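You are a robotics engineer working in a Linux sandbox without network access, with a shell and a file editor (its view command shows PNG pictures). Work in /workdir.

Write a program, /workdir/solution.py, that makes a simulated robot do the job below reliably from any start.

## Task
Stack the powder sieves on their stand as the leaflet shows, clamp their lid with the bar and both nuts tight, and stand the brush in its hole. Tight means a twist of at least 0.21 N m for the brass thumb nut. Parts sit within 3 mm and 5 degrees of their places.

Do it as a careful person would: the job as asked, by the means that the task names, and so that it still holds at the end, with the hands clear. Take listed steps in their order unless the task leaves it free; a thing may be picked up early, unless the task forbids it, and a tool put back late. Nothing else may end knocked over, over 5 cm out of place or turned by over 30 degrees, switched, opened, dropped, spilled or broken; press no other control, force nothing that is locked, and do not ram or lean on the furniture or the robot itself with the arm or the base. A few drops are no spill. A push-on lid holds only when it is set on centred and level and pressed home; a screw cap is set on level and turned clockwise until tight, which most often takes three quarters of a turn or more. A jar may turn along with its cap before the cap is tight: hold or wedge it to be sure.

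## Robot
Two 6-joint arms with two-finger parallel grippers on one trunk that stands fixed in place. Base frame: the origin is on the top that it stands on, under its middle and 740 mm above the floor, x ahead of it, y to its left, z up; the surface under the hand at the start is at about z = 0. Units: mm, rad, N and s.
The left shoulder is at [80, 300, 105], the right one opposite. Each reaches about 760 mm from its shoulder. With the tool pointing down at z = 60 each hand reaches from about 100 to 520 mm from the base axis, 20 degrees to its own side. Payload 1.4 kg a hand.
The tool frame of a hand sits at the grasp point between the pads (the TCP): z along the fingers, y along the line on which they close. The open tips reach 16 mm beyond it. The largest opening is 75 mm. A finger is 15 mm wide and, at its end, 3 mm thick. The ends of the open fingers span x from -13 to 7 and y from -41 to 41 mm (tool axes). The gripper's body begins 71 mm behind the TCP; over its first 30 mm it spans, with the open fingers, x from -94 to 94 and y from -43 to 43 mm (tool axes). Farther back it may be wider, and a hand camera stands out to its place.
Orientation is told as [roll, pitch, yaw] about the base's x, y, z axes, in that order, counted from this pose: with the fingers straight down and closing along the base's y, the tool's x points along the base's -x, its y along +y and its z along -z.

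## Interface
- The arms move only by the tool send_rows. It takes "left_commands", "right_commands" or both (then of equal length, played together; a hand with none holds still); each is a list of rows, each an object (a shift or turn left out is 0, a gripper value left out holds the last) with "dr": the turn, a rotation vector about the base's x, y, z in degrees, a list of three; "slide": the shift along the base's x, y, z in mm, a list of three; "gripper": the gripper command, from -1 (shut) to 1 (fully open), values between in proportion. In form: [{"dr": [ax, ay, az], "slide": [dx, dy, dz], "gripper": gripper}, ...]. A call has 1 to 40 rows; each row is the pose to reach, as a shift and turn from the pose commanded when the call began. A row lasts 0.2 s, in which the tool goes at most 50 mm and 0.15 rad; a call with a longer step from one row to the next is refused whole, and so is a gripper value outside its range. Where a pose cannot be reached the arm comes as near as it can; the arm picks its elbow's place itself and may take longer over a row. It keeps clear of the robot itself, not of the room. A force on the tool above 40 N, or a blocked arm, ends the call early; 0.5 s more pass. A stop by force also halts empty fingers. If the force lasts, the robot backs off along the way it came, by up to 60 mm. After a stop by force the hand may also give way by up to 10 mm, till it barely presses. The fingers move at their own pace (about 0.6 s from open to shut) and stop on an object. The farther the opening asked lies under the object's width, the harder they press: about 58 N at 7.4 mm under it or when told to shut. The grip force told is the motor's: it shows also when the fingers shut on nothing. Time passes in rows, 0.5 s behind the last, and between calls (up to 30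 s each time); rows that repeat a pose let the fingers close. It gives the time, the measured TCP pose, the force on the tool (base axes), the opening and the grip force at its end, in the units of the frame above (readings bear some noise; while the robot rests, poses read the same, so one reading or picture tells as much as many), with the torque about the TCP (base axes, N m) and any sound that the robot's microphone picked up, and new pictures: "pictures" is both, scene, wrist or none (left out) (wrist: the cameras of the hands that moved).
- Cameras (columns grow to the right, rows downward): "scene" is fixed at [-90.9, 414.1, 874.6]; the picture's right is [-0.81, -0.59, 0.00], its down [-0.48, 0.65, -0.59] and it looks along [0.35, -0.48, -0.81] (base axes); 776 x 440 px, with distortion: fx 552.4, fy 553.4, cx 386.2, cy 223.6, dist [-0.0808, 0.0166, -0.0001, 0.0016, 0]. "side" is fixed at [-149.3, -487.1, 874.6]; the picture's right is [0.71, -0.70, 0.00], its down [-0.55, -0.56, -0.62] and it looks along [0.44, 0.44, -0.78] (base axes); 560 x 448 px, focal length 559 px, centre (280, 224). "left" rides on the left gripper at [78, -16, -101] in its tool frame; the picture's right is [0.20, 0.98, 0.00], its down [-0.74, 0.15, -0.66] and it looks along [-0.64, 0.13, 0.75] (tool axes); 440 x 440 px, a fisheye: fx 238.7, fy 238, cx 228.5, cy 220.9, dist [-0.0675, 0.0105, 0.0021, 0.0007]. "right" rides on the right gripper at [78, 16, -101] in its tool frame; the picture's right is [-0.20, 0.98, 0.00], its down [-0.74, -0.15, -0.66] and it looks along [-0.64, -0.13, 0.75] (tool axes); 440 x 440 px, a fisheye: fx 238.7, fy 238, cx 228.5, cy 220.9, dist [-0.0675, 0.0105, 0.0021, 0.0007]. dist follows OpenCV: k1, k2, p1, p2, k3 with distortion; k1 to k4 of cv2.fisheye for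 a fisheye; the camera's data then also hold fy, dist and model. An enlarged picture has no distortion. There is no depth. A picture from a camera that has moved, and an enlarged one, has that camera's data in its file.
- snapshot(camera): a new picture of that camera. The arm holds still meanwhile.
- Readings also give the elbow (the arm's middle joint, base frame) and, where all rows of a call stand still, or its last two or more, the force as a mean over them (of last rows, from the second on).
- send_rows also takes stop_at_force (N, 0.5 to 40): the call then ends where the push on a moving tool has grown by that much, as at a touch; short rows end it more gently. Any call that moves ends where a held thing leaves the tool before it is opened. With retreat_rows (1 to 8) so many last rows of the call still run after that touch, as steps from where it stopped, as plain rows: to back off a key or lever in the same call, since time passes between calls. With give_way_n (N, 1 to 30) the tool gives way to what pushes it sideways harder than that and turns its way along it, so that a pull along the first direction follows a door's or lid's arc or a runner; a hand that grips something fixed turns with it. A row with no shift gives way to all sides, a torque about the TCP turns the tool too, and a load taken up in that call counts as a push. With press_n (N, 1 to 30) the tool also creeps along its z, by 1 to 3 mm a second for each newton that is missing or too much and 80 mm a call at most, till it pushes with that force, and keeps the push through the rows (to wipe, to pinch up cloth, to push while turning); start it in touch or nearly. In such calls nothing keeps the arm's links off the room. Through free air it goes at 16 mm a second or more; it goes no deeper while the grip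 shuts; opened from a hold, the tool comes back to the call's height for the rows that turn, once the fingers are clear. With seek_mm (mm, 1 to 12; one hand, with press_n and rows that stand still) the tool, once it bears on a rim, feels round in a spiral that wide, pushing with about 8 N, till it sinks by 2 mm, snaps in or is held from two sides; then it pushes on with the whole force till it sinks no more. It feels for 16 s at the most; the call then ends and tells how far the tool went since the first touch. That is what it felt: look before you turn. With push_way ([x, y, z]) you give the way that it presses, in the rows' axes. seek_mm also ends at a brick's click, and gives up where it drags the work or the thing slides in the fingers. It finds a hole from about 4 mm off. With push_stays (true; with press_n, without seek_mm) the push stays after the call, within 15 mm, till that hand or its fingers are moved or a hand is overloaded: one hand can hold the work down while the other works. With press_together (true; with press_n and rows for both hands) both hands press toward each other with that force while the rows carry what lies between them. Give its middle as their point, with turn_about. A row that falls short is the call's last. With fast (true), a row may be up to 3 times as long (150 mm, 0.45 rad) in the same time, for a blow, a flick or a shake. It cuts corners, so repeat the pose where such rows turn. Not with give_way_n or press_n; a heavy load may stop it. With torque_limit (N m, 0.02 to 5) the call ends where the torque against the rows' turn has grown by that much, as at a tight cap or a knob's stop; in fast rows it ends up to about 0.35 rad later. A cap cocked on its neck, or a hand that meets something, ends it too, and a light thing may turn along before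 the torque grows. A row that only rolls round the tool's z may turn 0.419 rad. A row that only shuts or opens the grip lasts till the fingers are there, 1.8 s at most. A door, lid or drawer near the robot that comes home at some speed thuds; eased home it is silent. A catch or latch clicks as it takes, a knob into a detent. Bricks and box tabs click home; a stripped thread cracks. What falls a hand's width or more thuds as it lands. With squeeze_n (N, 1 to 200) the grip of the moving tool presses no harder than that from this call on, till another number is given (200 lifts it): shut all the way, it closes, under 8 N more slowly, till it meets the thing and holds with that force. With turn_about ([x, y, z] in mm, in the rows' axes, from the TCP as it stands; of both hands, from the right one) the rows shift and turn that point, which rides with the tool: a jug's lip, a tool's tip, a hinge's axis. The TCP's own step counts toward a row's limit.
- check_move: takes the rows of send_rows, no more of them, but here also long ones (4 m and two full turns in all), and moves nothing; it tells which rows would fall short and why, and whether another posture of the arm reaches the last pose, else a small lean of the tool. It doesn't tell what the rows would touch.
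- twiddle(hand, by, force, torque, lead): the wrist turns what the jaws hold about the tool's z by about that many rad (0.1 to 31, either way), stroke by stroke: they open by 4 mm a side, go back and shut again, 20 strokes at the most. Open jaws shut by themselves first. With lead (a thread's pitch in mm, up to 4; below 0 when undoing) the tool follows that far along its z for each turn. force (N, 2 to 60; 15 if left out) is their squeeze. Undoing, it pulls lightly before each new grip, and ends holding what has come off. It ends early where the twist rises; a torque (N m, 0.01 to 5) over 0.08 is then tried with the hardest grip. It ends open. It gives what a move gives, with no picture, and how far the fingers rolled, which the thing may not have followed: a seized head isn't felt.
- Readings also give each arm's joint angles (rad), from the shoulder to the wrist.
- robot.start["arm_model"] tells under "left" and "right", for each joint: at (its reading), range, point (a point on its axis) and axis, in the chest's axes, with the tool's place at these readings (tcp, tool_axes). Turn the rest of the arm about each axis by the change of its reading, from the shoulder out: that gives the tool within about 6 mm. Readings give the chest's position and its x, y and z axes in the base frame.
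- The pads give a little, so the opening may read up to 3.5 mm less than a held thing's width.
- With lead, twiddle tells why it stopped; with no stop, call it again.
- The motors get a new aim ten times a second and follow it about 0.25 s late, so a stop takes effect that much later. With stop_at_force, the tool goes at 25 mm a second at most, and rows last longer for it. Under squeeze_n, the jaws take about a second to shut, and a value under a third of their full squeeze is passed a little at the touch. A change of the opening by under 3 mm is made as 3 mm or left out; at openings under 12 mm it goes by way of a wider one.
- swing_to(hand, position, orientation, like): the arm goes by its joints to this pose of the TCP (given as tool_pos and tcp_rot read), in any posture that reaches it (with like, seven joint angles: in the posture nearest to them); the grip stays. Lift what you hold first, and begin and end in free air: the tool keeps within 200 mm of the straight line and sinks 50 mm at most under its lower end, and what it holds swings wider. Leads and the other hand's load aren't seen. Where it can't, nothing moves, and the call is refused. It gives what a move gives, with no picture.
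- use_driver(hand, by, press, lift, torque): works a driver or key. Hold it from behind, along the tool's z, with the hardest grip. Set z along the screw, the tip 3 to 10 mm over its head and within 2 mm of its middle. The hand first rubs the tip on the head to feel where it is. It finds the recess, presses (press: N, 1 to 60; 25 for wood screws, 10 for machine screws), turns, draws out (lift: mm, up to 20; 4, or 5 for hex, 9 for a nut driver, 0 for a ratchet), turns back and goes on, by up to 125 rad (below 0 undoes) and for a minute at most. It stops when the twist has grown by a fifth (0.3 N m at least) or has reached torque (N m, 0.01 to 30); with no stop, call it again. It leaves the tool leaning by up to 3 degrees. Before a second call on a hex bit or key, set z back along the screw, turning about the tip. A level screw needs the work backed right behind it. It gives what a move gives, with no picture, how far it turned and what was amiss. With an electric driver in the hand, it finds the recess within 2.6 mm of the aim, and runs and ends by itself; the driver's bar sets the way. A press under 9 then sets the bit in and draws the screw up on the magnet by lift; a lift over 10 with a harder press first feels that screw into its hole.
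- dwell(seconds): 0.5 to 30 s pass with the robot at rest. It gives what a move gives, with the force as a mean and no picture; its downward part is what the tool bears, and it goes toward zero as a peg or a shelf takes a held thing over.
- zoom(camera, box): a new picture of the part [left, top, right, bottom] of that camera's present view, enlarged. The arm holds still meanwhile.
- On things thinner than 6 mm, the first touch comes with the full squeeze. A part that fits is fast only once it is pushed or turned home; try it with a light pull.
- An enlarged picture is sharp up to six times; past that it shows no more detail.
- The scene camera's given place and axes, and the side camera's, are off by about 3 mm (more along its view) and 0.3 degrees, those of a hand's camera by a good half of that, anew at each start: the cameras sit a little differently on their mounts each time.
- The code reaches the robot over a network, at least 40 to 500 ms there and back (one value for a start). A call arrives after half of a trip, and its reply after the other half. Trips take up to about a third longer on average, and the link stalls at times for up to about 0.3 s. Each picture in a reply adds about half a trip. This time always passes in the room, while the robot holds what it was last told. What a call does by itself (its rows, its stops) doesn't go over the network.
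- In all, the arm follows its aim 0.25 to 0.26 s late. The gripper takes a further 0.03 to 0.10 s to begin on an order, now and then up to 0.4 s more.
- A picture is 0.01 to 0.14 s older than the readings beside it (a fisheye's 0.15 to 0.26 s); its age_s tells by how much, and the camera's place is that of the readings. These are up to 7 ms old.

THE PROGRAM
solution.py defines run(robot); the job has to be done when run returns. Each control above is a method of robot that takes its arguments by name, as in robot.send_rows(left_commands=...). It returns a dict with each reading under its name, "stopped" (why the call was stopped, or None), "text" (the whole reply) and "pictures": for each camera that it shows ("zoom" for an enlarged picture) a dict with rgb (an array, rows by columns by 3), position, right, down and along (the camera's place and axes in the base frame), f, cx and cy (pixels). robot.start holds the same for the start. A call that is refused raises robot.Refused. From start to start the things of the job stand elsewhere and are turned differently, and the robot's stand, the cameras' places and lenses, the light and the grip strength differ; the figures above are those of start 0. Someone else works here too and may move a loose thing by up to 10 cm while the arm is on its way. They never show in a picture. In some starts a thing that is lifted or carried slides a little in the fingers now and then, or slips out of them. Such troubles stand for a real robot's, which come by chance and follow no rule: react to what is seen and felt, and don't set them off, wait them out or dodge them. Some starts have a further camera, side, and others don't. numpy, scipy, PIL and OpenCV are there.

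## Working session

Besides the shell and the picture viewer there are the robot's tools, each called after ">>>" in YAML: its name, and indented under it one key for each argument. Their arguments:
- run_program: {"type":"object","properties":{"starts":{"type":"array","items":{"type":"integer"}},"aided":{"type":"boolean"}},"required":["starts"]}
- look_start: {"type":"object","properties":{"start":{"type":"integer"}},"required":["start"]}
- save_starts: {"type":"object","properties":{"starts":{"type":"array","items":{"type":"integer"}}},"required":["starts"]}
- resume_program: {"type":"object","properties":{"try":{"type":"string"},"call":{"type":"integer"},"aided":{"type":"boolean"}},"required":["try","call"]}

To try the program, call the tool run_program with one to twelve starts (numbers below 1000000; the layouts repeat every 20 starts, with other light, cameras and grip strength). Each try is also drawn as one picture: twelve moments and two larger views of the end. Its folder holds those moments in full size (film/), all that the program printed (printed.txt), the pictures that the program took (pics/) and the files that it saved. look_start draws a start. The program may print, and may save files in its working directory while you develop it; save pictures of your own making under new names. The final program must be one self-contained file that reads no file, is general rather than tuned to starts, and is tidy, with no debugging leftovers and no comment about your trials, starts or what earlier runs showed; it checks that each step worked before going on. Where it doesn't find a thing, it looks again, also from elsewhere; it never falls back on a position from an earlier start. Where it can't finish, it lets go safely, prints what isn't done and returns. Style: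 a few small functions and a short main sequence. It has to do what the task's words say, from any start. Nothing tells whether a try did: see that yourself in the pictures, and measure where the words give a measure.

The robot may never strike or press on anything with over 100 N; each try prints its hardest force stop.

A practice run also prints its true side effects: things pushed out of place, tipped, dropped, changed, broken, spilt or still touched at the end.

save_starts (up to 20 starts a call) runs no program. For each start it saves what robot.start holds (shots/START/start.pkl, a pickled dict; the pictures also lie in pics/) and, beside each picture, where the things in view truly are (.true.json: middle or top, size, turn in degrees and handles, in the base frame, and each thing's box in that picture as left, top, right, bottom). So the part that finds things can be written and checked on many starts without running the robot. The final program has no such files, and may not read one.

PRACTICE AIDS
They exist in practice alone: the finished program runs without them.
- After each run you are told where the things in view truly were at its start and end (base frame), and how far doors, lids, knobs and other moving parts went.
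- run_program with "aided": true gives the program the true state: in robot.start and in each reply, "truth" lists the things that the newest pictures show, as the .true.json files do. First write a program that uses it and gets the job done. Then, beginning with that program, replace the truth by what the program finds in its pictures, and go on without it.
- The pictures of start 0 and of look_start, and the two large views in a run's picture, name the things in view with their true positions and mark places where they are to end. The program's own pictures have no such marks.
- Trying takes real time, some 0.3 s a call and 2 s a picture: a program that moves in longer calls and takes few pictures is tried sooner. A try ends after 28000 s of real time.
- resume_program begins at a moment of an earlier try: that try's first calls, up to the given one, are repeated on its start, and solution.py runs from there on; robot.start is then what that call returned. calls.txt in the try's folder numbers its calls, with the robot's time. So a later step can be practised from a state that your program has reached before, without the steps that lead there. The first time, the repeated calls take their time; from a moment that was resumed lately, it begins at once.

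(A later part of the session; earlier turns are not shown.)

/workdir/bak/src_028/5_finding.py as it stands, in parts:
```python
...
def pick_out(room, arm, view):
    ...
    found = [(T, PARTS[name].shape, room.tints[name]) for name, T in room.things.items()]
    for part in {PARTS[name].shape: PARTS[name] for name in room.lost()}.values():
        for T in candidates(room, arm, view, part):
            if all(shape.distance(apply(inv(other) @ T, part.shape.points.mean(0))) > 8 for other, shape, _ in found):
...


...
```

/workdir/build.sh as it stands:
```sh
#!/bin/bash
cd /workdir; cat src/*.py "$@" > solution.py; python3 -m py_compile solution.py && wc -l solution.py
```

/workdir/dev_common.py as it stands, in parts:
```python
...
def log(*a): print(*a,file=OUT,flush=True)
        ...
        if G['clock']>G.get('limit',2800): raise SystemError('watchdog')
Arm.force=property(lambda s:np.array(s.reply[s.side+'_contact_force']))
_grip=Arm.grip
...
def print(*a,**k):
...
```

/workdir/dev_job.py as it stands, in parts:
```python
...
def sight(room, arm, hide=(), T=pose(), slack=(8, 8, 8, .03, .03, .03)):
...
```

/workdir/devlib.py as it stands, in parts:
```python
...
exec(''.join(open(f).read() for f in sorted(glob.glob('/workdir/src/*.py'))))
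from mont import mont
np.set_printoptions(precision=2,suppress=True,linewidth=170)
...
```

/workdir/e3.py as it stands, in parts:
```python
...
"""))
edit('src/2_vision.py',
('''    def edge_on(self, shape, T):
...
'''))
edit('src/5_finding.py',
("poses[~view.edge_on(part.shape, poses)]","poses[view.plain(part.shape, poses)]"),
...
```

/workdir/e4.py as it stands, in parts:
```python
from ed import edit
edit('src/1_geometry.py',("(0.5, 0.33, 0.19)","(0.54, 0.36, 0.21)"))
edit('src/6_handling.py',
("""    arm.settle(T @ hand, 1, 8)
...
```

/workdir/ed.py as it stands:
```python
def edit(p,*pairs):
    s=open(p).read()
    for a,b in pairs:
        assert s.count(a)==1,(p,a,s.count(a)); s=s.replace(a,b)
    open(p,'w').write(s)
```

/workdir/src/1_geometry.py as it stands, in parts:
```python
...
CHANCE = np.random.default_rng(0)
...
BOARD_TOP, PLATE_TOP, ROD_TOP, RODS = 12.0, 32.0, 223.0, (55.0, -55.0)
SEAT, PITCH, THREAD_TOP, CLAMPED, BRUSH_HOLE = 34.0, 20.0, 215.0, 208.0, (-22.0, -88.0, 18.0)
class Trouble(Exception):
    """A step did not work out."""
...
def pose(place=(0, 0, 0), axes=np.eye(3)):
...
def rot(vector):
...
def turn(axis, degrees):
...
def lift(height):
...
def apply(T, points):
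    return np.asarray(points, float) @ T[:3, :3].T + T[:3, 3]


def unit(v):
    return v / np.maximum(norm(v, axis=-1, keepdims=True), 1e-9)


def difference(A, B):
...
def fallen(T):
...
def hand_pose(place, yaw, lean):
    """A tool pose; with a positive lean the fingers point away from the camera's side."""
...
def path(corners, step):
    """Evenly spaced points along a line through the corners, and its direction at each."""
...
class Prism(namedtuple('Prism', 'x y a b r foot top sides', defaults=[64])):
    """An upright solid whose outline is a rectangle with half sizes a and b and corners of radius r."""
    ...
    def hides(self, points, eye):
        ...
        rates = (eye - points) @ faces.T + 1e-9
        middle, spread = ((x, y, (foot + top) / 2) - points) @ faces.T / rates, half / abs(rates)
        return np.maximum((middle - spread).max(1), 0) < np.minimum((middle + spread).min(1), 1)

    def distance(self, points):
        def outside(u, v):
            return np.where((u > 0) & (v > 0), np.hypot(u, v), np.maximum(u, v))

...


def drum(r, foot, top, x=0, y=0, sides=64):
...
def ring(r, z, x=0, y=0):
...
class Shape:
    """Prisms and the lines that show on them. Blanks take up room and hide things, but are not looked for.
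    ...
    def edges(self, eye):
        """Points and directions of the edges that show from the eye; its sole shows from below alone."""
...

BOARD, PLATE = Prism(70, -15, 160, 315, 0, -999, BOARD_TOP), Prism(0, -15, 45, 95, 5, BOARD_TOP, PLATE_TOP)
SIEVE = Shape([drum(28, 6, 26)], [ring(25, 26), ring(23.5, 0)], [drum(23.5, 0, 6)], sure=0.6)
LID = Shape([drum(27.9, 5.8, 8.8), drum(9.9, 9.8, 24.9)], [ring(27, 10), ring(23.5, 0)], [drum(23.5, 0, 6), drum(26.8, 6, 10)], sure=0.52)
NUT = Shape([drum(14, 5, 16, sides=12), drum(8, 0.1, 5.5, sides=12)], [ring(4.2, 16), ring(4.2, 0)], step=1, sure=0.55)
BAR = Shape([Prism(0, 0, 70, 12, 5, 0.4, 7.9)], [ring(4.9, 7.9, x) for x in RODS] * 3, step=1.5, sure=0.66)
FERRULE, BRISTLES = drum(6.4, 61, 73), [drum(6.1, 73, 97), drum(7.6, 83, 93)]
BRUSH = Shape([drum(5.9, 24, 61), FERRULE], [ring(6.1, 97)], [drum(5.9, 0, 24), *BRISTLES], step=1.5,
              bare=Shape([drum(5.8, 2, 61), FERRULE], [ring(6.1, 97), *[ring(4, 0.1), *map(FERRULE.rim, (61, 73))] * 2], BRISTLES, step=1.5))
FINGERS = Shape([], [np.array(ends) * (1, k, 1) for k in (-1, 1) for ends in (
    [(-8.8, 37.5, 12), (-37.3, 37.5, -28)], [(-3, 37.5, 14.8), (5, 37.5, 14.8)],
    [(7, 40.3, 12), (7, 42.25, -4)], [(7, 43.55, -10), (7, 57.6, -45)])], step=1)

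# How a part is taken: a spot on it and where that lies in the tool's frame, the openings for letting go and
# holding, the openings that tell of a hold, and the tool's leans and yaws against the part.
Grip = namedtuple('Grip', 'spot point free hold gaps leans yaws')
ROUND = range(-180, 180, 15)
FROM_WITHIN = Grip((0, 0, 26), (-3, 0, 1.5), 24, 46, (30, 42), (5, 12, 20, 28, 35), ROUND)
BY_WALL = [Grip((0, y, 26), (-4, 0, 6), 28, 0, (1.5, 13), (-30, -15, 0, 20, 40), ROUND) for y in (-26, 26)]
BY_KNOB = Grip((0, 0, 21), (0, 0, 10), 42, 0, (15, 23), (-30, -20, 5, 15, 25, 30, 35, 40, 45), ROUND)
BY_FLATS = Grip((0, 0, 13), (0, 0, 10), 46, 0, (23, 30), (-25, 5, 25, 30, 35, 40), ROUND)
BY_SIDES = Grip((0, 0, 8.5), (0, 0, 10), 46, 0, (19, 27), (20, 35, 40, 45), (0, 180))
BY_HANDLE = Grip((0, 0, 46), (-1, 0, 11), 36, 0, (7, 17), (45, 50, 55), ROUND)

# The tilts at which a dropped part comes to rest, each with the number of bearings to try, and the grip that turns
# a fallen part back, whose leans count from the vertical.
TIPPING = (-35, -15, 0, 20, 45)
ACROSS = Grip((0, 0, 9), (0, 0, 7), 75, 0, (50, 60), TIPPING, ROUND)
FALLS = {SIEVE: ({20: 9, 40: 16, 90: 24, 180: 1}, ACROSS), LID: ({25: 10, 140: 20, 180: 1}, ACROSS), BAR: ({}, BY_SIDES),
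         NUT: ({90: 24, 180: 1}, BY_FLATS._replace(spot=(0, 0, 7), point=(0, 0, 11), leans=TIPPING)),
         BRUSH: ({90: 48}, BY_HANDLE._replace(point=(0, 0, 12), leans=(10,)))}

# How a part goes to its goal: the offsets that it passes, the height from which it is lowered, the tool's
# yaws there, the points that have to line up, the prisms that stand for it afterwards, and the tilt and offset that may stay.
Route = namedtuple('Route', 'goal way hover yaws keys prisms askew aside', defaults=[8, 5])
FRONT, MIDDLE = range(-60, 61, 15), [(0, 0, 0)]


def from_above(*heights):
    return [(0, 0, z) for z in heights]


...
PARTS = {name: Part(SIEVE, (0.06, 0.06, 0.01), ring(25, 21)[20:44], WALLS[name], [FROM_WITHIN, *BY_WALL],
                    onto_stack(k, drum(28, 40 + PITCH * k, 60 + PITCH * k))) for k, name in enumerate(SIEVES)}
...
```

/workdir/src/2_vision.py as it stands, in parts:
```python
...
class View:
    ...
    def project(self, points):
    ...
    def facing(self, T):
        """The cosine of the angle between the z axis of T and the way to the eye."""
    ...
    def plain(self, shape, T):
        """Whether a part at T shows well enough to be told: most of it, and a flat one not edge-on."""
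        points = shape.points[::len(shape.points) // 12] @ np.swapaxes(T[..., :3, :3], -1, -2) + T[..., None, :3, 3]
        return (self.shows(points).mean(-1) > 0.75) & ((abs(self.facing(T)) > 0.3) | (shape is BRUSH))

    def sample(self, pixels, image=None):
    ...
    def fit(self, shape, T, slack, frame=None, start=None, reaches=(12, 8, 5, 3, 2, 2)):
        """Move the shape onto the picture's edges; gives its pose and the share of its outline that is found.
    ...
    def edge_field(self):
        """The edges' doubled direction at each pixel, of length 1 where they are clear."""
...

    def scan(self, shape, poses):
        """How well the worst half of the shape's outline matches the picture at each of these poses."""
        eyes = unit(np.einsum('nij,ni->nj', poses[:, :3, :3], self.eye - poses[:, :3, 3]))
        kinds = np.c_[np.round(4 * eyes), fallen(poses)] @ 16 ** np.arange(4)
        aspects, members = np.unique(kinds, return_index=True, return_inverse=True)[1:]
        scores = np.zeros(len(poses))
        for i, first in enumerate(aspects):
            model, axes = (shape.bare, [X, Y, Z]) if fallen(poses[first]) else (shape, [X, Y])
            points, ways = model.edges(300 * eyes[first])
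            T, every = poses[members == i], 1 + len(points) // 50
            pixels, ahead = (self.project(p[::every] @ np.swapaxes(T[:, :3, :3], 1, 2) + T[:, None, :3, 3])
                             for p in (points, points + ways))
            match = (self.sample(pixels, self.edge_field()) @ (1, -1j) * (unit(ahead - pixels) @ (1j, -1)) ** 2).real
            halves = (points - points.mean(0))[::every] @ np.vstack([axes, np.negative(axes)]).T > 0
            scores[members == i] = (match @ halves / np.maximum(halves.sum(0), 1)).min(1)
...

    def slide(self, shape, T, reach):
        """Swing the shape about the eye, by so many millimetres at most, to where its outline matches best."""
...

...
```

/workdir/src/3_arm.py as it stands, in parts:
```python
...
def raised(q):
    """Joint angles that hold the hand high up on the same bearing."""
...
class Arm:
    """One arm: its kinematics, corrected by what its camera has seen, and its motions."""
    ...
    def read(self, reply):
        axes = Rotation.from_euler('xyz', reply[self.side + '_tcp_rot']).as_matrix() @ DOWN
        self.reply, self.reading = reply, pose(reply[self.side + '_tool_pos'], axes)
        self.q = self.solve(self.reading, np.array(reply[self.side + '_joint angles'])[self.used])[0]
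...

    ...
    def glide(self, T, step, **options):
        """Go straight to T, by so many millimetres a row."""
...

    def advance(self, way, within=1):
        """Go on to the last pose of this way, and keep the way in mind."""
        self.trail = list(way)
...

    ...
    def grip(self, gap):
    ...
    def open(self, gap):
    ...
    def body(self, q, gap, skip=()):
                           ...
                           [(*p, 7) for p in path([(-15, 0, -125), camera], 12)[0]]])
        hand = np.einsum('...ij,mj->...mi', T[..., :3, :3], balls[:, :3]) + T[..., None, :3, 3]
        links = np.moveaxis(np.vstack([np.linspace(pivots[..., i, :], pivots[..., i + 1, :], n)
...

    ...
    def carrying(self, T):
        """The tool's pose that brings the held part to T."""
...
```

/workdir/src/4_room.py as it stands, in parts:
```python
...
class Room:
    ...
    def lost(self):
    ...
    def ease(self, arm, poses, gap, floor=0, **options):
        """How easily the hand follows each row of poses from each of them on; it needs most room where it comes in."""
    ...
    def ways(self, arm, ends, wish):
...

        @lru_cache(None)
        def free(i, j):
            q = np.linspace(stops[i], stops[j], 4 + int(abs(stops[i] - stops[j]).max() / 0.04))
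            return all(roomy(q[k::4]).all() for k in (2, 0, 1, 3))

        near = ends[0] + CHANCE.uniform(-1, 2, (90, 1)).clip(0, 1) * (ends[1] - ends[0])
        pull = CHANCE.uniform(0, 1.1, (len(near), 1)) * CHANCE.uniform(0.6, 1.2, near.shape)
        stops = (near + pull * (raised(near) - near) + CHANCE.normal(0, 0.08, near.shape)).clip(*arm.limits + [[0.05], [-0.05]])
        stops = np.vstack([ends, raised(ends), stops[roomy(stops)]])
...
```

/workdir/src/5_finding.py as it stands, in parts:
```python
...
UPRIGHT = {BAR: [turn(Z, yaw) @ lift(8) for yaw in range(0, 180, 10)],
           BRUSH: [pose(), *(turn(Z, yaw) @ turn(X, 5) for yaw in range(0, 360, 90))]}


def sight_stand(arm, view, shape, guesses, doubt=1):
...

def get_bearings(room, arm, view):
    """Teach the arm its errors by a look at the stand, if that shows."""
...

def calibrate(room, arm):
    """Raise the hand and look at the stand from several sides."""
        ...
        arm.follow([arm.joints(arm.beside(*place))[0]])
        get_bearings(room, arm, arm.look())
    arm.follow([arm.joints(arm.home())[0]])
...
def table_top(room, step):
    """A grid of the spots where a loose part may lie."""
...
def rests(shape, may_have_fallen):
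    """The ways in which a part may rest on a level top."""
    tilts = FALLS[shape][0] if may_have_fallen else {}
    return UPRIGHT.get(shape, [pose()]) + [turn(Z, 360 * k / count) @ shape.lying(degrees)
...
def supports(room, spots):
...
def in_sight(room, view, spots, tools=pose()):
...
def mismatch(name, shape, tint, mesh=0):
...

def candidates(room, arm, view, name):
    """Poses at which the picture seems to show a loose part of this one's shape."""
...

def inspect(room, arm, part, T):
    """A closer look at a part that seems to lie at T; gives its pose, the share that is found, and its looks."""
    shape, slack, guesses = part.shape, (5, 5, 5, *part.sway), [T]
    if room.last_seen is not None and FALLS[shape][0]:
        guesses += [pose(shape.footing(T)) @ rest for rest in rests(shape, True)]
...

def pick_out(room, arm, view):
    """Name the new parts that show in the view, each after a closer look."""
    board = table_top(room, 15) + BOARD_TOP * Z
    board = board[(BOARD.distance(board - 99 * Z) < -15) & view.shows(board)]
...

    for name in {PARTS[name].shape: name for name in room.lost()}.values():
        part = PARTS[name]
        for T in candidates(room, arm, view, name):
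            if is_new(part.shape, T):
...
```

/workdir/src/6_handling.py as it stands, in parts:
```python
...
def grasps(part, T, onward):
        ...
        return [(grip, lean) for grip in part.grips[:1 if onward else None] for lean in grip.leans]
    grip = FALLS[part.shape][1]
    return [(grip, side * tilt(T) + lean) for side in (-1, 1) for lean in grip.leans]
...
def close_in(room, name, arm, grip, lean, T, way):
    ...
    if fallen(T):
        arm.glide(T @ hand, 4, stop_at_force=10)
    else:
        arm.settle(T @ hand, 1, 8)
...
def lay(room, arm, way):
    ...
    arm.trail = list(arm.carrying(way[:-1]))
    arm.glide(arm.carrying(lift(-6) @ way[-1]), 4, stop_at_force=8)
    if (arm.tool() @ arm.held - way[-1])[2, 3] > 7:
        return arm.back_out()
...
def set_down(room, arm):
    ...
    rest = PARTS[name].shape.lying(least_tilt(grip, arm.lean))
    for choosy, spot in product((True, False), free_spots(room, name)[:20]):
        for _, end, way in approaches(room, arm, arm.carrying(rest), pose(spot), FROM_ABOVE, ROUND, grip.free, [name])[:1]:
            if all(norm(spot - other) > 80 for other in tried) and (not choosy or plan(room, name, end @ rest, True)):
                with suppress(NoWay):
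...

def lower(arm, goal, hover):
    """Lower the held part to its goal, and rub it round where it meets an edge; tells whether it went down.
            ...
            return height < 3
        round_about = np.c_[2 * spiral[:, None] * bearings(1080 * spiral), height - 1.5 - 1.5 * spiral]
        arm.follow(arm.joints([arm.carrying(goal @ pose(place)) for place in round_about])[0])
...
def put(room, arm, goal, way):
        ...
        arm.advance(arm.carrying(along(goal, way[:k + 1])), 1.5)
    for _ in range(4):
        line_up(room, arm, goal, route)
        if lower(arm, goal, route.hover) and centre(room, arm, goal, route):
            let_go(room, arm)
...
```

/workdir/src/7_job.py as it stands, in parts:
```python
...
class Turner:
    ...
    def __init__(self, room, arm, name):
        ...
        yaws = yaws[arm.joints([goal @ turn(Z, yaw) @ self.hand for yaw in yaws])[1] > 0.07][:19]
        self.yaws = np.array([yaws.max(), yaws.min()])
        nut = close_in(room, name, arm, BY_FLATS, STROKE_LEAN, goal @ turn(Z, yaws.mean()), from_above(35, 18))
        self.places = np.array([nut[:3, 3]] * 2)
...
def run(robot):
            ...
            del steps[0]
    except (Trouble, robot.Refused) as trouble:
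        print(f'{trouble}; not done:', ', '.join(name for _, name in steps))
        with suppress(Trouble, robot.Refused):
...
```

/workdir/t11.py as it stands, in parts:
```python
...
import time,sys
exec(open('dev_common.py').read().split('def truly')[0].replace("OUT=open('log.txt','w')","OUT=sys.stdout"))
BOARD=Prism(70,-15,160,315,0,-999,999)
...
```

```bash
cd /workdir; grep -l "crack" runs/03[457]_*/log.txt; cat > e5.py <<'EOF'
from ed import edit
edit('src/3_arm.py',
("""    def advance(self, way, within=1):
""",'''    def feel_down(self, T):
        """Lower the tool to T, or till it touches. As it sets off, the joints' friction may feel like a light touch."""
        if not self.glide(lift(15) @ T, 4, stop_at_force=20):
            self.glide(T, 4, stop_at_force=8)

    def advance(self, way, within=1):
'''))
edit('src/6_handling.py',
("        arm.glide(T @ hand, 4, stop_at_force=10)\n","        arm.feel_down(T @ hand)\n"),
("    arm.glide(arm.carrying(lift(-6) @ way[-1]), 4, stop_at_force=8)\n","    arm.feel_down(arm.carrying(lift(-6) @ way[-1]))\n"),
("def lower(arm, goal, hover):","def lower(arm, goal, hover, radius):"),
("np.c_[2 * spiral[:, None]","np.c_[radius * spiral[:, None]"),
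("""    for _ in range(4):
        line_up(room, arm, goal, route)
        if lower(arm, goal, route.hover) and""","""    for radius in (2, 2, 3, 3.5):
        line_up(room, arm, goal, route)
        if lower(arm, goal, route.hover, radius) and"""))
edit('src/1_geometry.py',
("""    def distance(self, points):
        return np.min([solid""",'''    @lru_cache(None)
    def aspect(self, *direction):
        """Some of the edges that show from afar in this direction."""
        points, ways = self.edges(300 * unit(np.array(direction)))
        return points[::1 + len(points) // 50], ways[::1 + len(points) // 50]

    def distance(self, points):
        return np.min([solid'''))
s=open('src/2_vision.py').read()
a=s.index("    def scan("); b=s.index("    def slide(")
s=s[:a]+'''    def scan(self, shape, poses):
        """How well the worst half of the shape's outline matches the picture at each of these poses."""
        eyes = np.round(4 * unit(np.einsum('nij,ni->nj', poses[:, :3, :3], self.eye - poses[:, :3, 3])))
        kinds, scores = np.c_[eyes, fallen(poses)] @ 16 ** np.arange(4), np.zeros(len(poses))
        for kind, first in zip(*np.unique(kinds, return_index=True)):
            model, axes = (shape.bare, [X, Y, Z]) if fallen(poses[first]) else (shape, [X, Y])
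            points, ways = model.aspect(*eyes[first])
            pixels, ahead = (self.project(spread(poses[kinds == kind], p)) for p in (points, points + ways))
            match = (self.sample(pixels, self.edge_field()) @ (1, -1j) * (unit(ahead - pixels) @ (1j, -1)) ** 2).real
            halves = (points - points.mean(0)) @ np.vstack([axes, np.negative(axes)]).T > 0
            scores[kinds == kind] = (match @ halves / np.maximum(halves.sum(0), 1)).min(1)
        return scores * self.plain(shape, poses)

'''+s[b:]
open('src/2_vision.py','w').write(s)
edit('src/2_vision.py',("shape.points[::len(shape.points) // 12] @ np.swapaxes(T[..., :3, :3], -1, -2) + T[..., None, :3, 3]","spread(T, shape.points[::len(shape.points) // 12])"))
edit('src/1_geometry.py',("""    return np.asarray(points, float) @ T[:3, :3].T + T[:3, 3]
""",'''    return np.asarray(points, float) @ T[:3, :3].T + T[:3, 3]


def spread(poses, points):
    """The points as each of the poses places them."""
    return points @ np.swapaxes(poses[..., :3, :3], -1, -2) + poses[..., None, :3, 3]
'''),
("        middle, spread = (","        middle, span = ("),
("np.maximum((middle - spread).max(1), 0) < np.minimum((middle + spread).min(1), 1)","np.maximum((middle - span).max(1), 0) < np.minimum((middle + span).min(1), 1)"))
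edit('src/3_arm.py',("np.einsum('...ij,mj->...mi', T[..., :3, :3], balls[:, :3]) + T[..., None, :3, 3]","spread(T, balls[:, :3])"))
s=open('src/5_finding.py').read()
a=s.index("def candidates("); b=s.index("def inspect(")
s=s[:a]+'''def possible_poses(room, view, shape):
    """Batches of poses at which a part may rest in this view. One that went missing at its goal may well sit there."""
    spots, route = table_top(room, 4), room.route(room.loose[0])
    frames = supports(room, spots[in_sight(room, view, spots + 25 * Z)])
    batches = [frames[view.facing(frames) > 0.45] @ rest for rest in rests(shape, room.last_seen is not None)]
    if room.last_seen is not None and norm((room.last_seen - route.goal[:3, 3])[:2]) < 80:
        shifts = product(range(-8, 9, 4), range(-8, 9, 4), (0, 5))
        batches.append(np.array([route.goal @ pose(shift) @ turn(Z, route.yaws[0]) for shift in shifts]))
    return batches


def candidates(room, arm, view, part):
    """Poses at which the picture seems to show a loose part of this one's shape."""
    def likely(T):
        tint = view.tint(part, T, arm.white)
        return min(mismatch(other, part.shape, tint) for other in room.loose) < 1.3

    batches, fits = possible_poses(room, view, part.shape), 0
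    poses, scores = np.vstack(batches), np.concatenate([view.scan(part.shape, batch) for batch in batches])
    middles = poses[:, :3] @ np.r_[part.shape.points.mean(0), 1]
    for _ in range(60):
        if fits == 10 or not scores.max(initial=0) > 0.15:
            return
        T = poses[scores.argmax()]
        scores[norm(middles - middles[scores.argmax()], axis=1) < 22] = 0
        if likely(T):
            fits += 1
            T, share = view.fit(part.shape, T, (5, 5, 5, *np.multiply(part.sway, (1, 1, 2))), reaches=(4, 3, 2, 2))
            if share > 0.7 * part.shape.sure and likely(T):
                yield T


'''+s[b:]
open('src/5_finding.py','w').write(s)
edit('src/5_finding.py',("""    for name in {PARTS[name].shape: name for name in room.lost()}.values():
        part = PARTS[name]
        for T in candidates(room, arm, view, name):""","""    for part in {PARTS[name].shape: PARTS[name] for name in room.lost()}.values():
        for T in candidates(room, arm, view, part):"""))
EOF
python3 e5.py; cat > t45.py <<'EOF'
# old vs new candidates on stored wide views
import sys,time,glob,pickle,re
import numpy as np,cv2
def load(d):
    g={}; exec(''.join(open(f).read() for f in sorted(glob.glob(d+'/*.py'))),g); exec(open('devlib.py').read().split('\n',2)[2],g|{}) if 0 else None
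    src=open('devlib.py').read().split('\n'); exec('\n'.join([src[0]]+src[2:]),g); return g
old,new=load('bak/src_037'),load('src')
for run in sys.argv[1:]:
    L=open(run+'/log.txt').read(); S,truth=new['start_truth'](run)
    views=[int(m) for m in re.findall(r'^ view (\d+)',L.split('DONE pan')[0].split('SAVED pan')[1],re.M)][:3]
    for g in (old,new):
        room,_=g['restore'](run[5:]+'/state_pan.pkl'); t0=time.process_time(); out=[]
        for n in views:
            v=g['loadv'](glob.glob(run+'/o%03d_*.pkl'%n)[0]); hit=[];bad=0
            for name in ('pan','lid','bar','left nut','brush'):
                for T in g['candidates'](room,room.arms[0],v,name if g is old else g['PARTS'][name]):
                    d=[(np.hypot(t[1]-T[0,3],t[2]-T[1,3]),t[0]) for t in truth if t[0]==name.split()[-1] or name=='pan' and t[0] in g['SIEVES']]
                    if min(d)[0]<20: hit.append(min(d)[1][:3])
                    else: bad+=1
            out.append((','.join(sorted(hit)),bad))
        print(run[-2:],out,'%.1fs'%(time.process_time()-t0))
EOF
export OMP_NUM_THREADS=1 OPENBLAS_NUM_THREADS=1; python3 t45.py runs/037_start4[0134] & python3 t45.py runs/037_start5[3568] > v/b.txt; wait; cat v/b.txt
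```

```text
40 [('bar,bla,nut,pan,red,red,whi,yel', 5), ('bar,bla,nut,pan,red,whi,yel', 4), ('blu,bru,gre,lid', 2)] 22.6s
40 [('bar,bla,nut,pan,red,red,whi,yel', 4), ('bar,bla,nut,pan,red,whi,yel', 4), ('blu,bru,gre,lid', 2)] 21.9s
41 [('bar,bla,lid,nut,pan,red,whi', 7), ('bar,bla,lid,nut,pan,whi', 4), ('blu,bru,bru,gre,nut', 4)] 22.9s
41 [('bar,bla,lid,nut,pan,red,whi', 6), ('bar,bla,lid,nut,pan,whi', 5), ('blu,bru,gre,nut', 4)] 20.7s
43 [('bar,bla,gre,nut,red,red,whi,yel', 6), ('blu,gre,nut,nut,pan', 2), ('blu,gre,nut,nut,pan', 2)] 23.7s
43 [('bar,bla,gre,nut,red,red,whi,yel', 5), ('blu,gre,nut,nut,pan', 2), ('blu,gre,nut,nut,pan', 2)] 23.5s
44 [('blu,gre,nut,pan,red', 3), ('bar,bla,nut,whi', 1), ('bar,bla,gre,lid,nut,nut,pan,red', 6)] 23.5s
44 [('blu,gre,nut,pan', 3), ('bar,bla,nut,whi', 1), ('bar,bla,gre,lid,nut,nut,pan,red', 4)] 21.6s
53 [('bla,blu,bru,gre,lid,nut,pan', 5), ('bar,bla,whi,yel', 3), ('blu,bru,bru,gre,lid,nut,nut,pan,whi', 5)] 23.6s
53 [('bla,blu,bru,gre,lid,nut,pan', 4), ('bar,bla,whi,yel', 3), ('blu,bru,gre,lid,nut,nut,pan,whi', 5)] 23.7s
55 [('bar,bla,nut,whi', 2), ('blu,bru,gre,lid,nut,nut,pan', 2), ('blu,bru,lid,nut,nut,pan', 1)] 24.5s
55 [('bar,bla,nut,whi', 1), ('blu,bru,gre,lid,nut,nut,pan', 4), ('blu,bru,gre,lid,nut,nut,pan', 2)] 23.0s
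56 [('bar,bla,gre,nut,pan,red,whi', 5), ('bar,bla,gre,nut,pan,whi', 7), ('blu,bru,bru,gre,lid,nut', 5)] 22.9s
56 [('bar,bla,gre,nut,pan,red,whi', 7), ('bar,bla,gre,nut,pan,whi', 6), ('blu,bru,bru,gre,lid,nut', 5)] 20.9s
58 [('bla,blu,bru,bru,gre,lid,nut,nut,pan,red,whi,whi', 9), ('bla,blu,bru,gre,lid,nut,nut,pan,red,whi', 10), ('bar,nut,red,whi,yel', 2)] 22.2s
58 [('bla,blu,bru,bru,gre,lid,nut,nut,pan,red,whi', 8), ('bla,blu,bru,gre,lid,nut,nut,pan,red,whi', 12), ('bar,nut,whi,yel', 3)] 21.2s
```

```bash
cd /workdir; ./build.sh; python3 -m pyflakes solution.py 2>&1 | head; awk 'length>120{print FILENAME":"FNR": "$0}' src/*.py; python3 - <<'EOF'
import re,ast
s=open('solution.py').read(); t=ast.parse(s)
names={n.name for n in ast.walk(t) if isinstance(n,(ast.FunctionDef,ast.ClassDef))}|{n.id for n in ast.walk(t) if isinstance(n,ast.Name) and isinstance(n.ctx,ast.Store)}|{n.attr for n in ast.walk(t) if isinstance(n,ast.Attribute) and isinstance(n.ctx,ast.Store)}|{a.asname or a.name for n in ast.walk(t) if isinstance(n,(ast.Import,ast.ImportFrom)) for a in n.names}
print([n for n in names if len(re.findall(r'\b%s\b'%n,s))<2])
for f in ast.walk(t):
    if isinstance(f,ast.FunctionDef):
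        st={n.id for n in ast.walk(f) if isinstance(n,ast.Name) and isinstance(n.ctx,ast.Store)}|{a.arg for a in f.args.args}
        ld={n.id for n in ast.walk(f) if isinstance(n,ast.Name) and isinstance(n.ctx,ast.Load)}
        if st-ld-{'_'}: print(f.name,st-ld-{'_'})
attrs={n.attr for n in ast.walk(t) if isinstance(n,ast.Attribute) and isinstance(n.ctx,ast.Store)}-{n.attr for n in ast.walk(t) if isinstance(n,ast.Attribute) and isinstance(n.ctx,ast.Load)}
print(attrs); print(sorted([(f.end_lineno-f.lineno+1,f.name) for f in ast.walk(t) if isinstance(f,ast.FunctionDef)])[-8:])
EOF
```

```text
1377 solution.py
python3.13: No module named pyflakes
src/1_geometry.py:200: LID = Shape([drum(27.9, 5.8, 8.8), drum(9.9, 9.8, 24.9)], [ring(27, 10), ring(23.5, 0)], [drum(23.5, 0, 6), drum(26.8, 6, 10)], sure=0.52)
src/1_geometry.py:205:               bare=Shape([drum(5.8, 2, 61), FERRULE], [ring(6.1, 97), *[ring(4, 0.1), *map(FERRULE.rim, (61, 73))] * 2], BRISTLES, step=1.5))
src/1_geometry.py:225: FALLS = {SIEVE: ({20: 9, 40: 16, 90: 24, 180: 1}, ACROSS), LID: ({25: 10, 140: 20, 180: 1}, ACROSS), BAR: ({}, BY_SIDES),
src/1_geometry.py:230: # yaws there, the points that have to line up, the prisms that stand for it afterwards, and the tilt and offset that may stay.
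src/1_geometry.py:247: WALLS = {'pan': (0.37, 0.38, 0.41), 'white': (0.68, 0.69, 0.71), 'blue': (0.05, 0.16, 0.39), 'yellow': (0.6, 0.45, 0.01),
src/1_geometry.py:252: PARTS['lid'] = Part(LID, (0.06, 0.06, 0.01), ring(6, 25), (0.29, 0.3, 0.33), [BY_KNOB], onto_stack(7, drum(28, 180, 184), drum(10, 184, 200)))
src/1_geometry.py:258: PARTS['brush'] = Part(BRUSH, (0.04, 0.04, 0.01), path([(5.9, 0, 30), (5.9, 0, 58)], 2)[0], (0.54, 0.36, 0.21), [BY_HANDLE], Route(
src/4_room.py:76:         stops = (near + pull * (raised(near) - near) + CHANCE.normal(0, 0.08, near.shape)).clip(*arm.limits + [[0.05], [-0.05]])
src/5_finding.py:31:     for place in ((240, 200, 295, -45, 36), (170, 170, 300, -25, 42), (250, 290, 280, -60, 33), (330, 300, 290, -80, 36)):
src/5_finding.py:63:     poses[:, :3, 3], poses[:, :3, :3] = np.vstack(places), rot(np.vstack([0 * hinges, 0.25 * hinges[edge], 0.47 * hinges[edge]]))
src/5_finding.py:84:         tools = tools[(x > 90) & (abs(y * arm.sign - 220) < 220) & (abs(z - 240) < 100) & ((tools @ arm.mount)[:, 2, 2] < -0.5)]
src/5_finding.py:87:         options += [(cover[i], arm, tools[i]) for i in best[room.ease(arm, tools[best, None], 75, floor=100)[:, 0] > 13]]
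src/5_finding.py:119:     return np.hypot(error.mean() / 0.7, norm(error - error.mean()) / 0.42) + floor + 9 * (shape is not PARTS[name].shape)
src/5_finding.py:185:     costs = np.reshape([[mismatch(name, *look) + 1e-5 * norm((T - PARTS[name].route.goal)[:2, 3]) for name in room.loose]
src/6_handling.py:137:     """Lower the held part along this way and let go, if it gets to the end; one that is left tilted is looked for anew."""
src/6_handling.py:155:         for _, end, way in approaches(room, arm, arm.carrying(rest), pose(spot), FROM_ABOVE, ROUND, grip.free, [name])[:1]:
src/6_handling.py:169:     poses = np.array([hand_pose(point, yaw * eye.sign, lean) @ turn(X, roll) @ pose(far * unit((x, y, -0.9)) - eye.mount[:3, 3])
src/6_handling.py:172:     merit = abs(unit(rays[:, :2]) @ (sight[1], -sight[0])) * 200 - picks[:, 5] * 0.25 - abs(unit(rays)[:, 2] - 0.45) * 150
src/7_job.py:44:     """Grip both nuts, so that the stand stays, and turn the loose ones step by step; gives those that are still loose."""
['run']
get_bearings {'room'}
{'reply'}
[(18, '__init__'), (18, 'cross_check'), (18, 'find'), (18, 'put'), (19, 'candidates'), (22, 'pick_out'), (23, 'ways'), (25, 'fit')]
```

```bash
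cd /workdir; cat > e6.py <<'EOF'
from ed import edit
s=open('src/1_geometry.py').read()
a=s.index("BOARD, PLATE = Prism(")
s=s[:a]+'''BOARD, PLATE = Prism(70, -15, 160, 315, 0, -999, BOARD_TOP), Prism(0, -15, 45, 95, 5, BOARD_TOP, PLATE_TOP)
SIEVE = Shape([drum(28, 6, 26)], [ring(25, 26), ring(23.5, 0)], [drum(23.5, 0, 6)], sure=0.6)
LID = Shape([drum(27.9, 5.8, 8.8), drum(9.9, 9.8, 24.9)], [ring(27, 10), ring(23.5, 0)],
            [drum(23.5, 0, 6), drum(26.8, 6, 10)], sure=0.52)
NUT = Shape([drum(14, 5, 16, sides=12), drum(8, 0.1, 5.5, sides=12)], [ring(4.2, 16), ring(4.2, 0)], step=1, sure=0.55)
BAR = Shape([Prism(0, 0, 70, 12, 5, 0.4, 7.9)], [ring(4.9, 7.9, x) for x in RODS] * 3, step=1.5, sure=0.66)
FERRULE, BRISTLES = drum(6.4, 61, 73), [drum(6.1, 73, 97), drum(7.6, 83, 93)]
BARE_BRUSH = Shape([drum(5.8, 2, 61), FERRULE], [ring(6.1, 97), *[ring(4, 0.1), ring(6.4, 61), ring(6.4, 73)] * 2],
                   BRISTLES, step=1.5)
BRUSH = Shape([drum(5.9, 24, 61), FERRULE], [ring(6.1, 97)], [drum(5.9, 0, 24), *BRISTLES], step=1.5, bare=BARE_BRUSH)
FINGERS = Shape([], [np.array(ends) * (1, k, 1) for k in (-1, 1) for ends in (
    [(-8.8, 37.5, 12), (-37.3, 37.5, -28)], [(-3, 37.5, 14.8), (5, 37.5, 14.8)],
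    [(7, 40.3, 12), (7, 42.25, -4)], [(7, 43.55, -10), (7, 57.6, -45)])], step=1)

# How a part is taken: a spot on it and where that lies in the tool's frame, the openings for letting go and
# holding, the openings that tell of a hold, and the tool's leans and yaws against the part.
Grip = namedtuple('Grip', 'spot point free hold gaps leans yaws')
ROUND = range(-180, 180, 15)
FROM_WITHIN = Grip((0, 0, 26), (-3, 0, 1.5), 24, 46, (30, 42), (5, 12, 20, 28, 35), ROUND)
BY_WALL = [Grip((0, y, 26), (-4, 0, 6), 28, 0, (1.5, 13), (-30, -15, 0, 20, 40), ROUND) for y in (-26, 26)]
BY_KNOB = Grip((0, 0, 21), (0, 0, 10), 42, 0, (15, 23), (-30, -20, 5, 15, 25, 30, 35, 40, 45), ROUND)
BY_FLATS = Grip((0, 0, 13), (0, 0, 10), 46, 0, (23, 30), (-25, 5, 25, 30, 35, 40), ROUND)
BY_SIDES = Grip((0, 0, 8.5), (0, 0, 10), 46, 0, (19, 27), (20, 35, 40, 45), (0, 180))
BY_HANDLE = Grip((0, 0, 46), (-1, 0, 11), 36, 0, (7, 17), (45, 50, 55), ROUND)

# How a dropped part comes to rest: its tilts, each with the number of bearings to try, and the grip that turns
# it back, whose leans count from the vertical.
Fall = namedtuple('Fall', 'tilts grip')
TIPPING = (-35, -15, 0, 20, 45)
ACROSS = Grip((0, 0, 9), (0, 0, 7), 75, 0, (50, 60), TIPPING, ROUND)
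FALLS = {SIEVE: Fall({20: 9, 40: 16, 90: 24, 180: 1}, ACROSS),
         LID: Fall({25: 10, 140: 20, 180: 1}, ACROSS),
         BAR: Fall({}, BY_SIDES),
         NUT: Fall({90: 24, 180: 1}, BY_FLATS._replace(spot=(0, 0, 7), point=(0, 0, 11), leans=TIPPING)),
         BRUSH: Fall({90: 48}, BY_HANDLE._replace(point=(0, 0, 12), leans=(10,)))}

# How a part goes to its goal: the offsets that it passes, the height from which it is lowered, the tool's
# yaws there, the points that have to line up, the prisms that stand for it afterwards, and the tilt and
# offset that may stay.
Route = namedtuple('Route', 'goal way hover yaws keys prisms askew aside', defaults=[8, 5])
FRONT, MIDDLE = range(-60, 61, 15), [(0, 0, 0)]


def from_above(*heights):
    return [(0, 0, z) for z in heights]


def onto_stack(level, *prisms):
    way = [(x, 0, 22) for x in (-135, -110, -85, -60, -30, 0)]
    return Route(lift(SEAT + PITCH * level), way, 9, FRONT, MIDDLE, prisms, askew=4, aside=1.2)


# A part: its shape, how far its turns are in doubt, a patch on it (x points to the eye) and that patch's colour
# against the board's, its grips (the first is for the route) and its route. They stand in the leaflet's order.
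Part = namedtuple('Part', 'shape sway patch colour grips route')
WALLS = {'pan': (0.37, 0.38, 0.41), 'white': (0.68, 0.69, 0.71), 'blue': (0.05, 0.16, 0.39),
         'yellow': (0.6, 0.45, 0.01), 'green': (0.05, 0.28, 0.12), 'red': (0.38, 0.05, 0.03),
         'black': (0.04, 0.04, 0.04)}
NUTS = ('left nut', 'right nut')
PARTS = {name: Part(SIEVE, (0.06, 0.06, 0.01), ring(25, 21)[20:44], WALLS[name], [FROM_WITHIN, *BY_WALL],
                    onto_stack(k, drum(28, 40 + PITCH * k, 60 + PITCH * k))) for k, name in enumerate(WALLS)}
PARTS['lid'] = Part(LID, (0.06, 0.06, 0.01), ring(6, 25), (0.29, 0.3, 0.33), [BY_KNOB], onto_stack(
    len(WALLS), drum(28, 180, 184), drum(10, 184, 200)))
PARTS['bar'] = Part(BAR, (0.01, 0.04, 0.05), ring(8, 8), (0.73, 0.74, 0.77), [BY_SIDES], Route(
    lift(200), from_above(70, 42, 33), 27, (-90, 90), [(x, 0, 0) for x in RODS], [Prism(0, 0, 12, 70, 5, 200, 208)]))
PARTS |= {name: Part(NUT, (0.05, 0.05, 0.15), ring(9, 16), (0.72, 0.55, 0.17), [BY_FLATS], Route(
    pose((0, y, THREAD_TOP)), from_above(60, 40, 18), 11, ROUND, MIDDLE, [drum(14, 210, 231, y=y)]))
    for name, y in zip(NUTS, RODS)}
HANDLE = path([(5.9, 0, 30), (5.9, 0, 58)], 2)[0]
PARTS['brush'] = Part(BRUSH, (0.04, 0.04, 0.01), HANDLE, (0.54, 0.36, 0.21), [BY_HANDLE], Route(
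    pose(BRUSH_HOLE), from_above(76, 51, 25), 18, ROUND, from_above(0, 70), [drum(8.5, 18, 115, *BRUSH_HOLE[:2])]))

'''
open('src/1_geometry.py','w').write(s)
edit('src/3_arm.py',("self.reply, self.reading = reply, pose(reply[self.side + '_tool_pos'], axes)","self.reading = pose(reply[self.side + '_tool_pos'], axes)"))
edit('src/4_room.py',("""        stops = (near + pull * (raised(near) - near) + CHANCE.normal(0, 0.08, near.shape)).clip(*arm.limits + [[0.05], [-0.05]])
""","""        stops = near + pull * (raised(near) - near) + CHANCE.normal(0, 0.08, near.shape)
        stops = stops.clip(arm.limits[0] + 0.05, arm.limits[1] - 0.05)
"""))
edit('src/5_finding.py',
("""turn(X, 5) for yaw in range(0, 360, 90))]}
""","""turn(X, 5) for yaw in range(0, 360, 90))]}
OUTLOOKS = (240, 200, 295, -45, 36), (170, 170, 300, -25, 42), (250, 290, 280, -60, 33), (330, 300, 290, -80, 36)
"""),
("    for place in ((240, 200, 295, -45, 36), (170, 170, 300, -25, 42), (250, 290, 280, -60, 33), (330, 300, 290, -80, 36)):","    for place in OUTLOOKS:"),
("def get_bearings(room, arm, view)","def get_bearings(arm, view)"),
("def calibrate(room, arm)","def calibrate(arm)"),
("get_bearings(room, arm, arm.look())","get_bearings(arm, arm.look())"),
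("get_bearings(room, arm, view)","get_bearings(arm, view)"),
("FALLS[shape][0] if may_have_fallen","FALLS[shape].tilts if may_have_fallen"),
("and FALLS[shape][0]:","and FALLS[shape].tilts:"),
("""    poses[:, :3, 3], poses[:, :3, :3] = np.vstack(places), rot(np.vstack([0 * hinges, 0.25 * hinges[edge], 0.47 * hinges[edge]]))
""","""    poses[:, :3, 3] = np.vstack(places)
    poses[:, :3, :3] = rot(np.vstack([0 * hinges, 0.25 * hinges[edge], 0.47 * hinges[edge]]))
"""),
("""        tools = tools[(x > 90) & (abs(y * arm.sign - 220) < 220) & (abs(z - 240) < 100) & ((tools @ arm.mount)[:, 2, 2] < -0.5)]
""","""        looks_down = (tools @ arm.mount)[:, 2, 2] < -0.5
        tools = tools[(x > 90) & (abs(y * arm.sign - 220) < 220) & (abs(z - 240) < 100) & looks_down]
"""),
("""        options += [(cover[i], arm, tools[i]) for i in best[room.ease(arm, tools[best, None], 75, floor=100)[:, 0] > 13]]
""","""        roomy = room.ease(arm, tools[best, None], 75, floor=100)[:, 0] > 13
        options += [(cover[i], arm, tools[i]) for i in best[roomy]]
"""),
("""    return np.hypot(error.mean() / 0.7, norm(error - error.mean()) / 0.42) + floor + 9 * (shape is not PARTS[name].shape)
""","""    colour = np.hypot(error.mean() / 0.7, norm(error - error.mean()) / 0.42)
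    return colour + floor + 9 * (shape is not PARTS[name].shape)
"""),
('''def pick_out(room, arm, view):
    """Name the new parts that show in the view, each after a closer look."""
''','''def name_parts(room, found):
    """Share out the names among the found parts, by their looks and then by their nearness to each goal."""
    costs = np.reshape([[mismatch(name, *look) + 1e-5 * norm((T - PARTS[name].route.goal)[:2, 3])
                         for name in room.loose] for T, look in found], (-1, len(room.loose)))
    pairs = [(room.loose[j], found[i]) for i, j in zip(*linear_sum_assignment(costs.clip(None, 1))) if costs[i, j] < 1]
    room.things, room.looks = ({name: entry[k] for name, entry in pairs} for k in (0, 1))


def pick_out(room, arm, view):
    """Note the new parts that show in the view, each after a closer look."""
'''),
("""    costs = np.reshape([[mismatch(name, *look) + 1e-5 * norm((T - PARTS[name].route.goal)[:2, 3]) for name in room.loose]
                        for T, look in found], (-1, len(room.loose)))
    pairs = [(room.loose[j], found[i]) for i, j in zip(*linear_sum_assignment(np.minimum(costs, 1))) if costs[i, j] < 1]
    room.things, room.looks = ({name: entry[k] for name, entry in pairs} for k in (0, 1))
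""","""    name_parts(room, found)
"""),
("""    batches = [frames[view.facing(frames) > 0.45] @ rest for rest in rests(shape, room.last_seen is not None)]
""","""    frames = frames[view.facing(frames) > 0.45]
    batches = [frames @ rest for rest in rests(shape, room.last_seen is not None)]
"""))
edit('src/6_handling.py',
("grip = FALLS[part.shape][1]","grip = FALLS[part.shape].grip"),
('''"""Lower the held part along this way and let go, if it gets to the end; one that is left tilted is looked for anew."""''',
 '''"""Lower the held part along this way and let go if it gets to the end; one left tilted is looked for anew."""'''),
("""        for _, end, way in approaches(room, arm, arm.carrying(rest), pose(spot), FROM_ABOVE, ROUND, grip.free, [name])[:1]:
""","""        for _, end, way in approaches(room, arm, hand, pose(spot), FROM_ABOVE, ROUND, grip.free, [name])[:1]:
"""),
("""    for choosy, spot in product((True, False), free_spots(room, name)[:20]):
""","""    for choosy, spot in product((True, False), free_spots(room, name)[:20]):
        hand = arm.carrying(rest)
"""),
("""    poses = np.array([hand_pose(point, yaw * eye.sign, lean) @ turn(X, roll) @ pose(far * unit((x, y, -0.9)) - eye.mount[:3, 3])
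                      for yaw, lean, roll, x, y, far in picks])
    rays = (poses @ eye.mount)[:, :3, 3] - point
    merit = abs(unit(rays[:, :2]) @ (sight[1], -sight[0])) * 200 - picks[:, 5] * 0.25 - abs(unit(rays)[:, 2] - 0.45) * 150
""","""    poses = np.array([hand_pose(point, yaw * eye.sign, lean) @ turn(X, roll)
                      @ pose(far * unit((x, y, -0.9)) - eye.mount[:3, 3]) for yaw, lean, roll, x, y, far in picks])
    rays = (poses @ eye.mount)[:, :3, 3] - point
    crosswise, steep = abs(unit(rays[:, :2]) @ (sight[1], -sight[0])), unit(rays)[:, 2]
    merit = 200 * crosswise - 0.25 * picks[:, 5] - 150 * abs(steep - 0.45)
"""))
edit('src/7_job.py',
('''"""Grip both nuts, so that the stand stays, and turn the loose ones step by step; gives those that are still loose."""''',
 '''"""Grip both nuts, so that the stand stays, and turn the loose ones step by step; gives those still loose."""'''),
("""        self.yaws = np.array([yaws.max(), yaws.min()])
""","""        if len(yaws) < 4:
            raise Trouble('a nut is out of reach')
        self.yaws = np.array([yaws.max(), yaws.min()])
"""),
("calibrate(room, arm)","calibrate(arm)"),
("""    except (Trouble, robot.Refused) as trouble:
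        print(f'{trouble}; not done:'""","""    except Exception as trouble:
        print(f'{trouble}; not done:'"""))
edit('dev_common.py',("Arm.force=property","SIEVES=tuple(WALLS)\n_read=Arm.read\ndef _rd(self,reply): self.reply=reply; _read(self,reply)\nArm.read=_rd\nArm.force=property"))
EOF
python3 e6.py; ./build.sh; awk 'length>120{print FILENAME":"FNR": "$0}' src/*.py; sed -n '/^def stand_shape/,/^BOARD, PLATE/p' solution.py | tail -5; grep -n -B3 "^# -----" solution.py | grep -c "^[0-9]*-$"; sed -i 's/^from mont import mont/from mont import mont; SIEVES=tuple(pan for pan in ("pan","white","blue","yellow","green","red","black"))/' devlib.py; export OMP_NUM_THREADS=1; python3 t45.py runs/037_start41; grep -n "^# -----" -B3 solution.py | cut -c1-60
```

```text
1403 solution.py
    lines += [] if load else [ring(28, 39.5), ring(25, 39.5)]
    return Shape([PLATE, *rods], lines, [drum(28, PLATE_TOP, 39.5), *load])


BOARD, PLATE = Prism(70, -15, 160, 315, 0, -999, BOARD_TOP), Prism(0, -15, 45, 95, 5, BOARD_TOP, PLATE_TOP)
15
41 [('bar,bla,lid,nut,pan,red,whi', 7), ('bar,bla,lid,nut,pan,whi', 4), ('blu,bru,bru,gre,nut', 4)] 22.3s
41 [('bar,bla,lid,nut,pan,red,whi', 6), ('bar,bla,lid,nut,pan,whi', 5), ('blu,bru,gre,nut', 4)] 19.5s
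31-    """A move cannot be made, and was not begun."""
32-
33-
34:# -------------------------------------------------------
--
268-    pose(BRUSH_HOLE), from_above(76, 51, 25), 18, ROUND,
269-
270-
271:# ------------------------------------------------------
--
433-        grain = cv2.GaussianBlur(abs(fine - coarse) / (c
434-        return np.log(np.median(self.sample(self.project
435-
436:# ------------------------------------------------------
--
682-        return self.can_follow([raised(self.q), raised(c
683-
684-
685:# ------------------------------------------------------
--
785-                    self.travel(arm, arm.home())
786-
787-
788:# ------------------------------------------------------
--
1004-        raise Trouble('not found: ' + ', '.join(room.lo
1005-
1006-
1007:# -----------------------------------------------------
--
1260-    raise Trouble('it does not go home')
1261-
1262-
1263:# -----------------------------------------------------
--
1334-    return turning == turners and not loose and np.mean
1335-
1336-
1337:# -----------------------------------------------------
```

```bash
cd /workdir; sed -i '1i\\' src/3_arm.py; ./build.sh; grep -n -B3 "^# --* the arms" solution.py | cut -c1-50; cp -r src bak/src_038; cp solution.py bak/solution_038.py
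```

```text
1404 solution.py
434-        return np.log(np.median(self.sample(se
435-
436-
437:# --------------------------------------------
```

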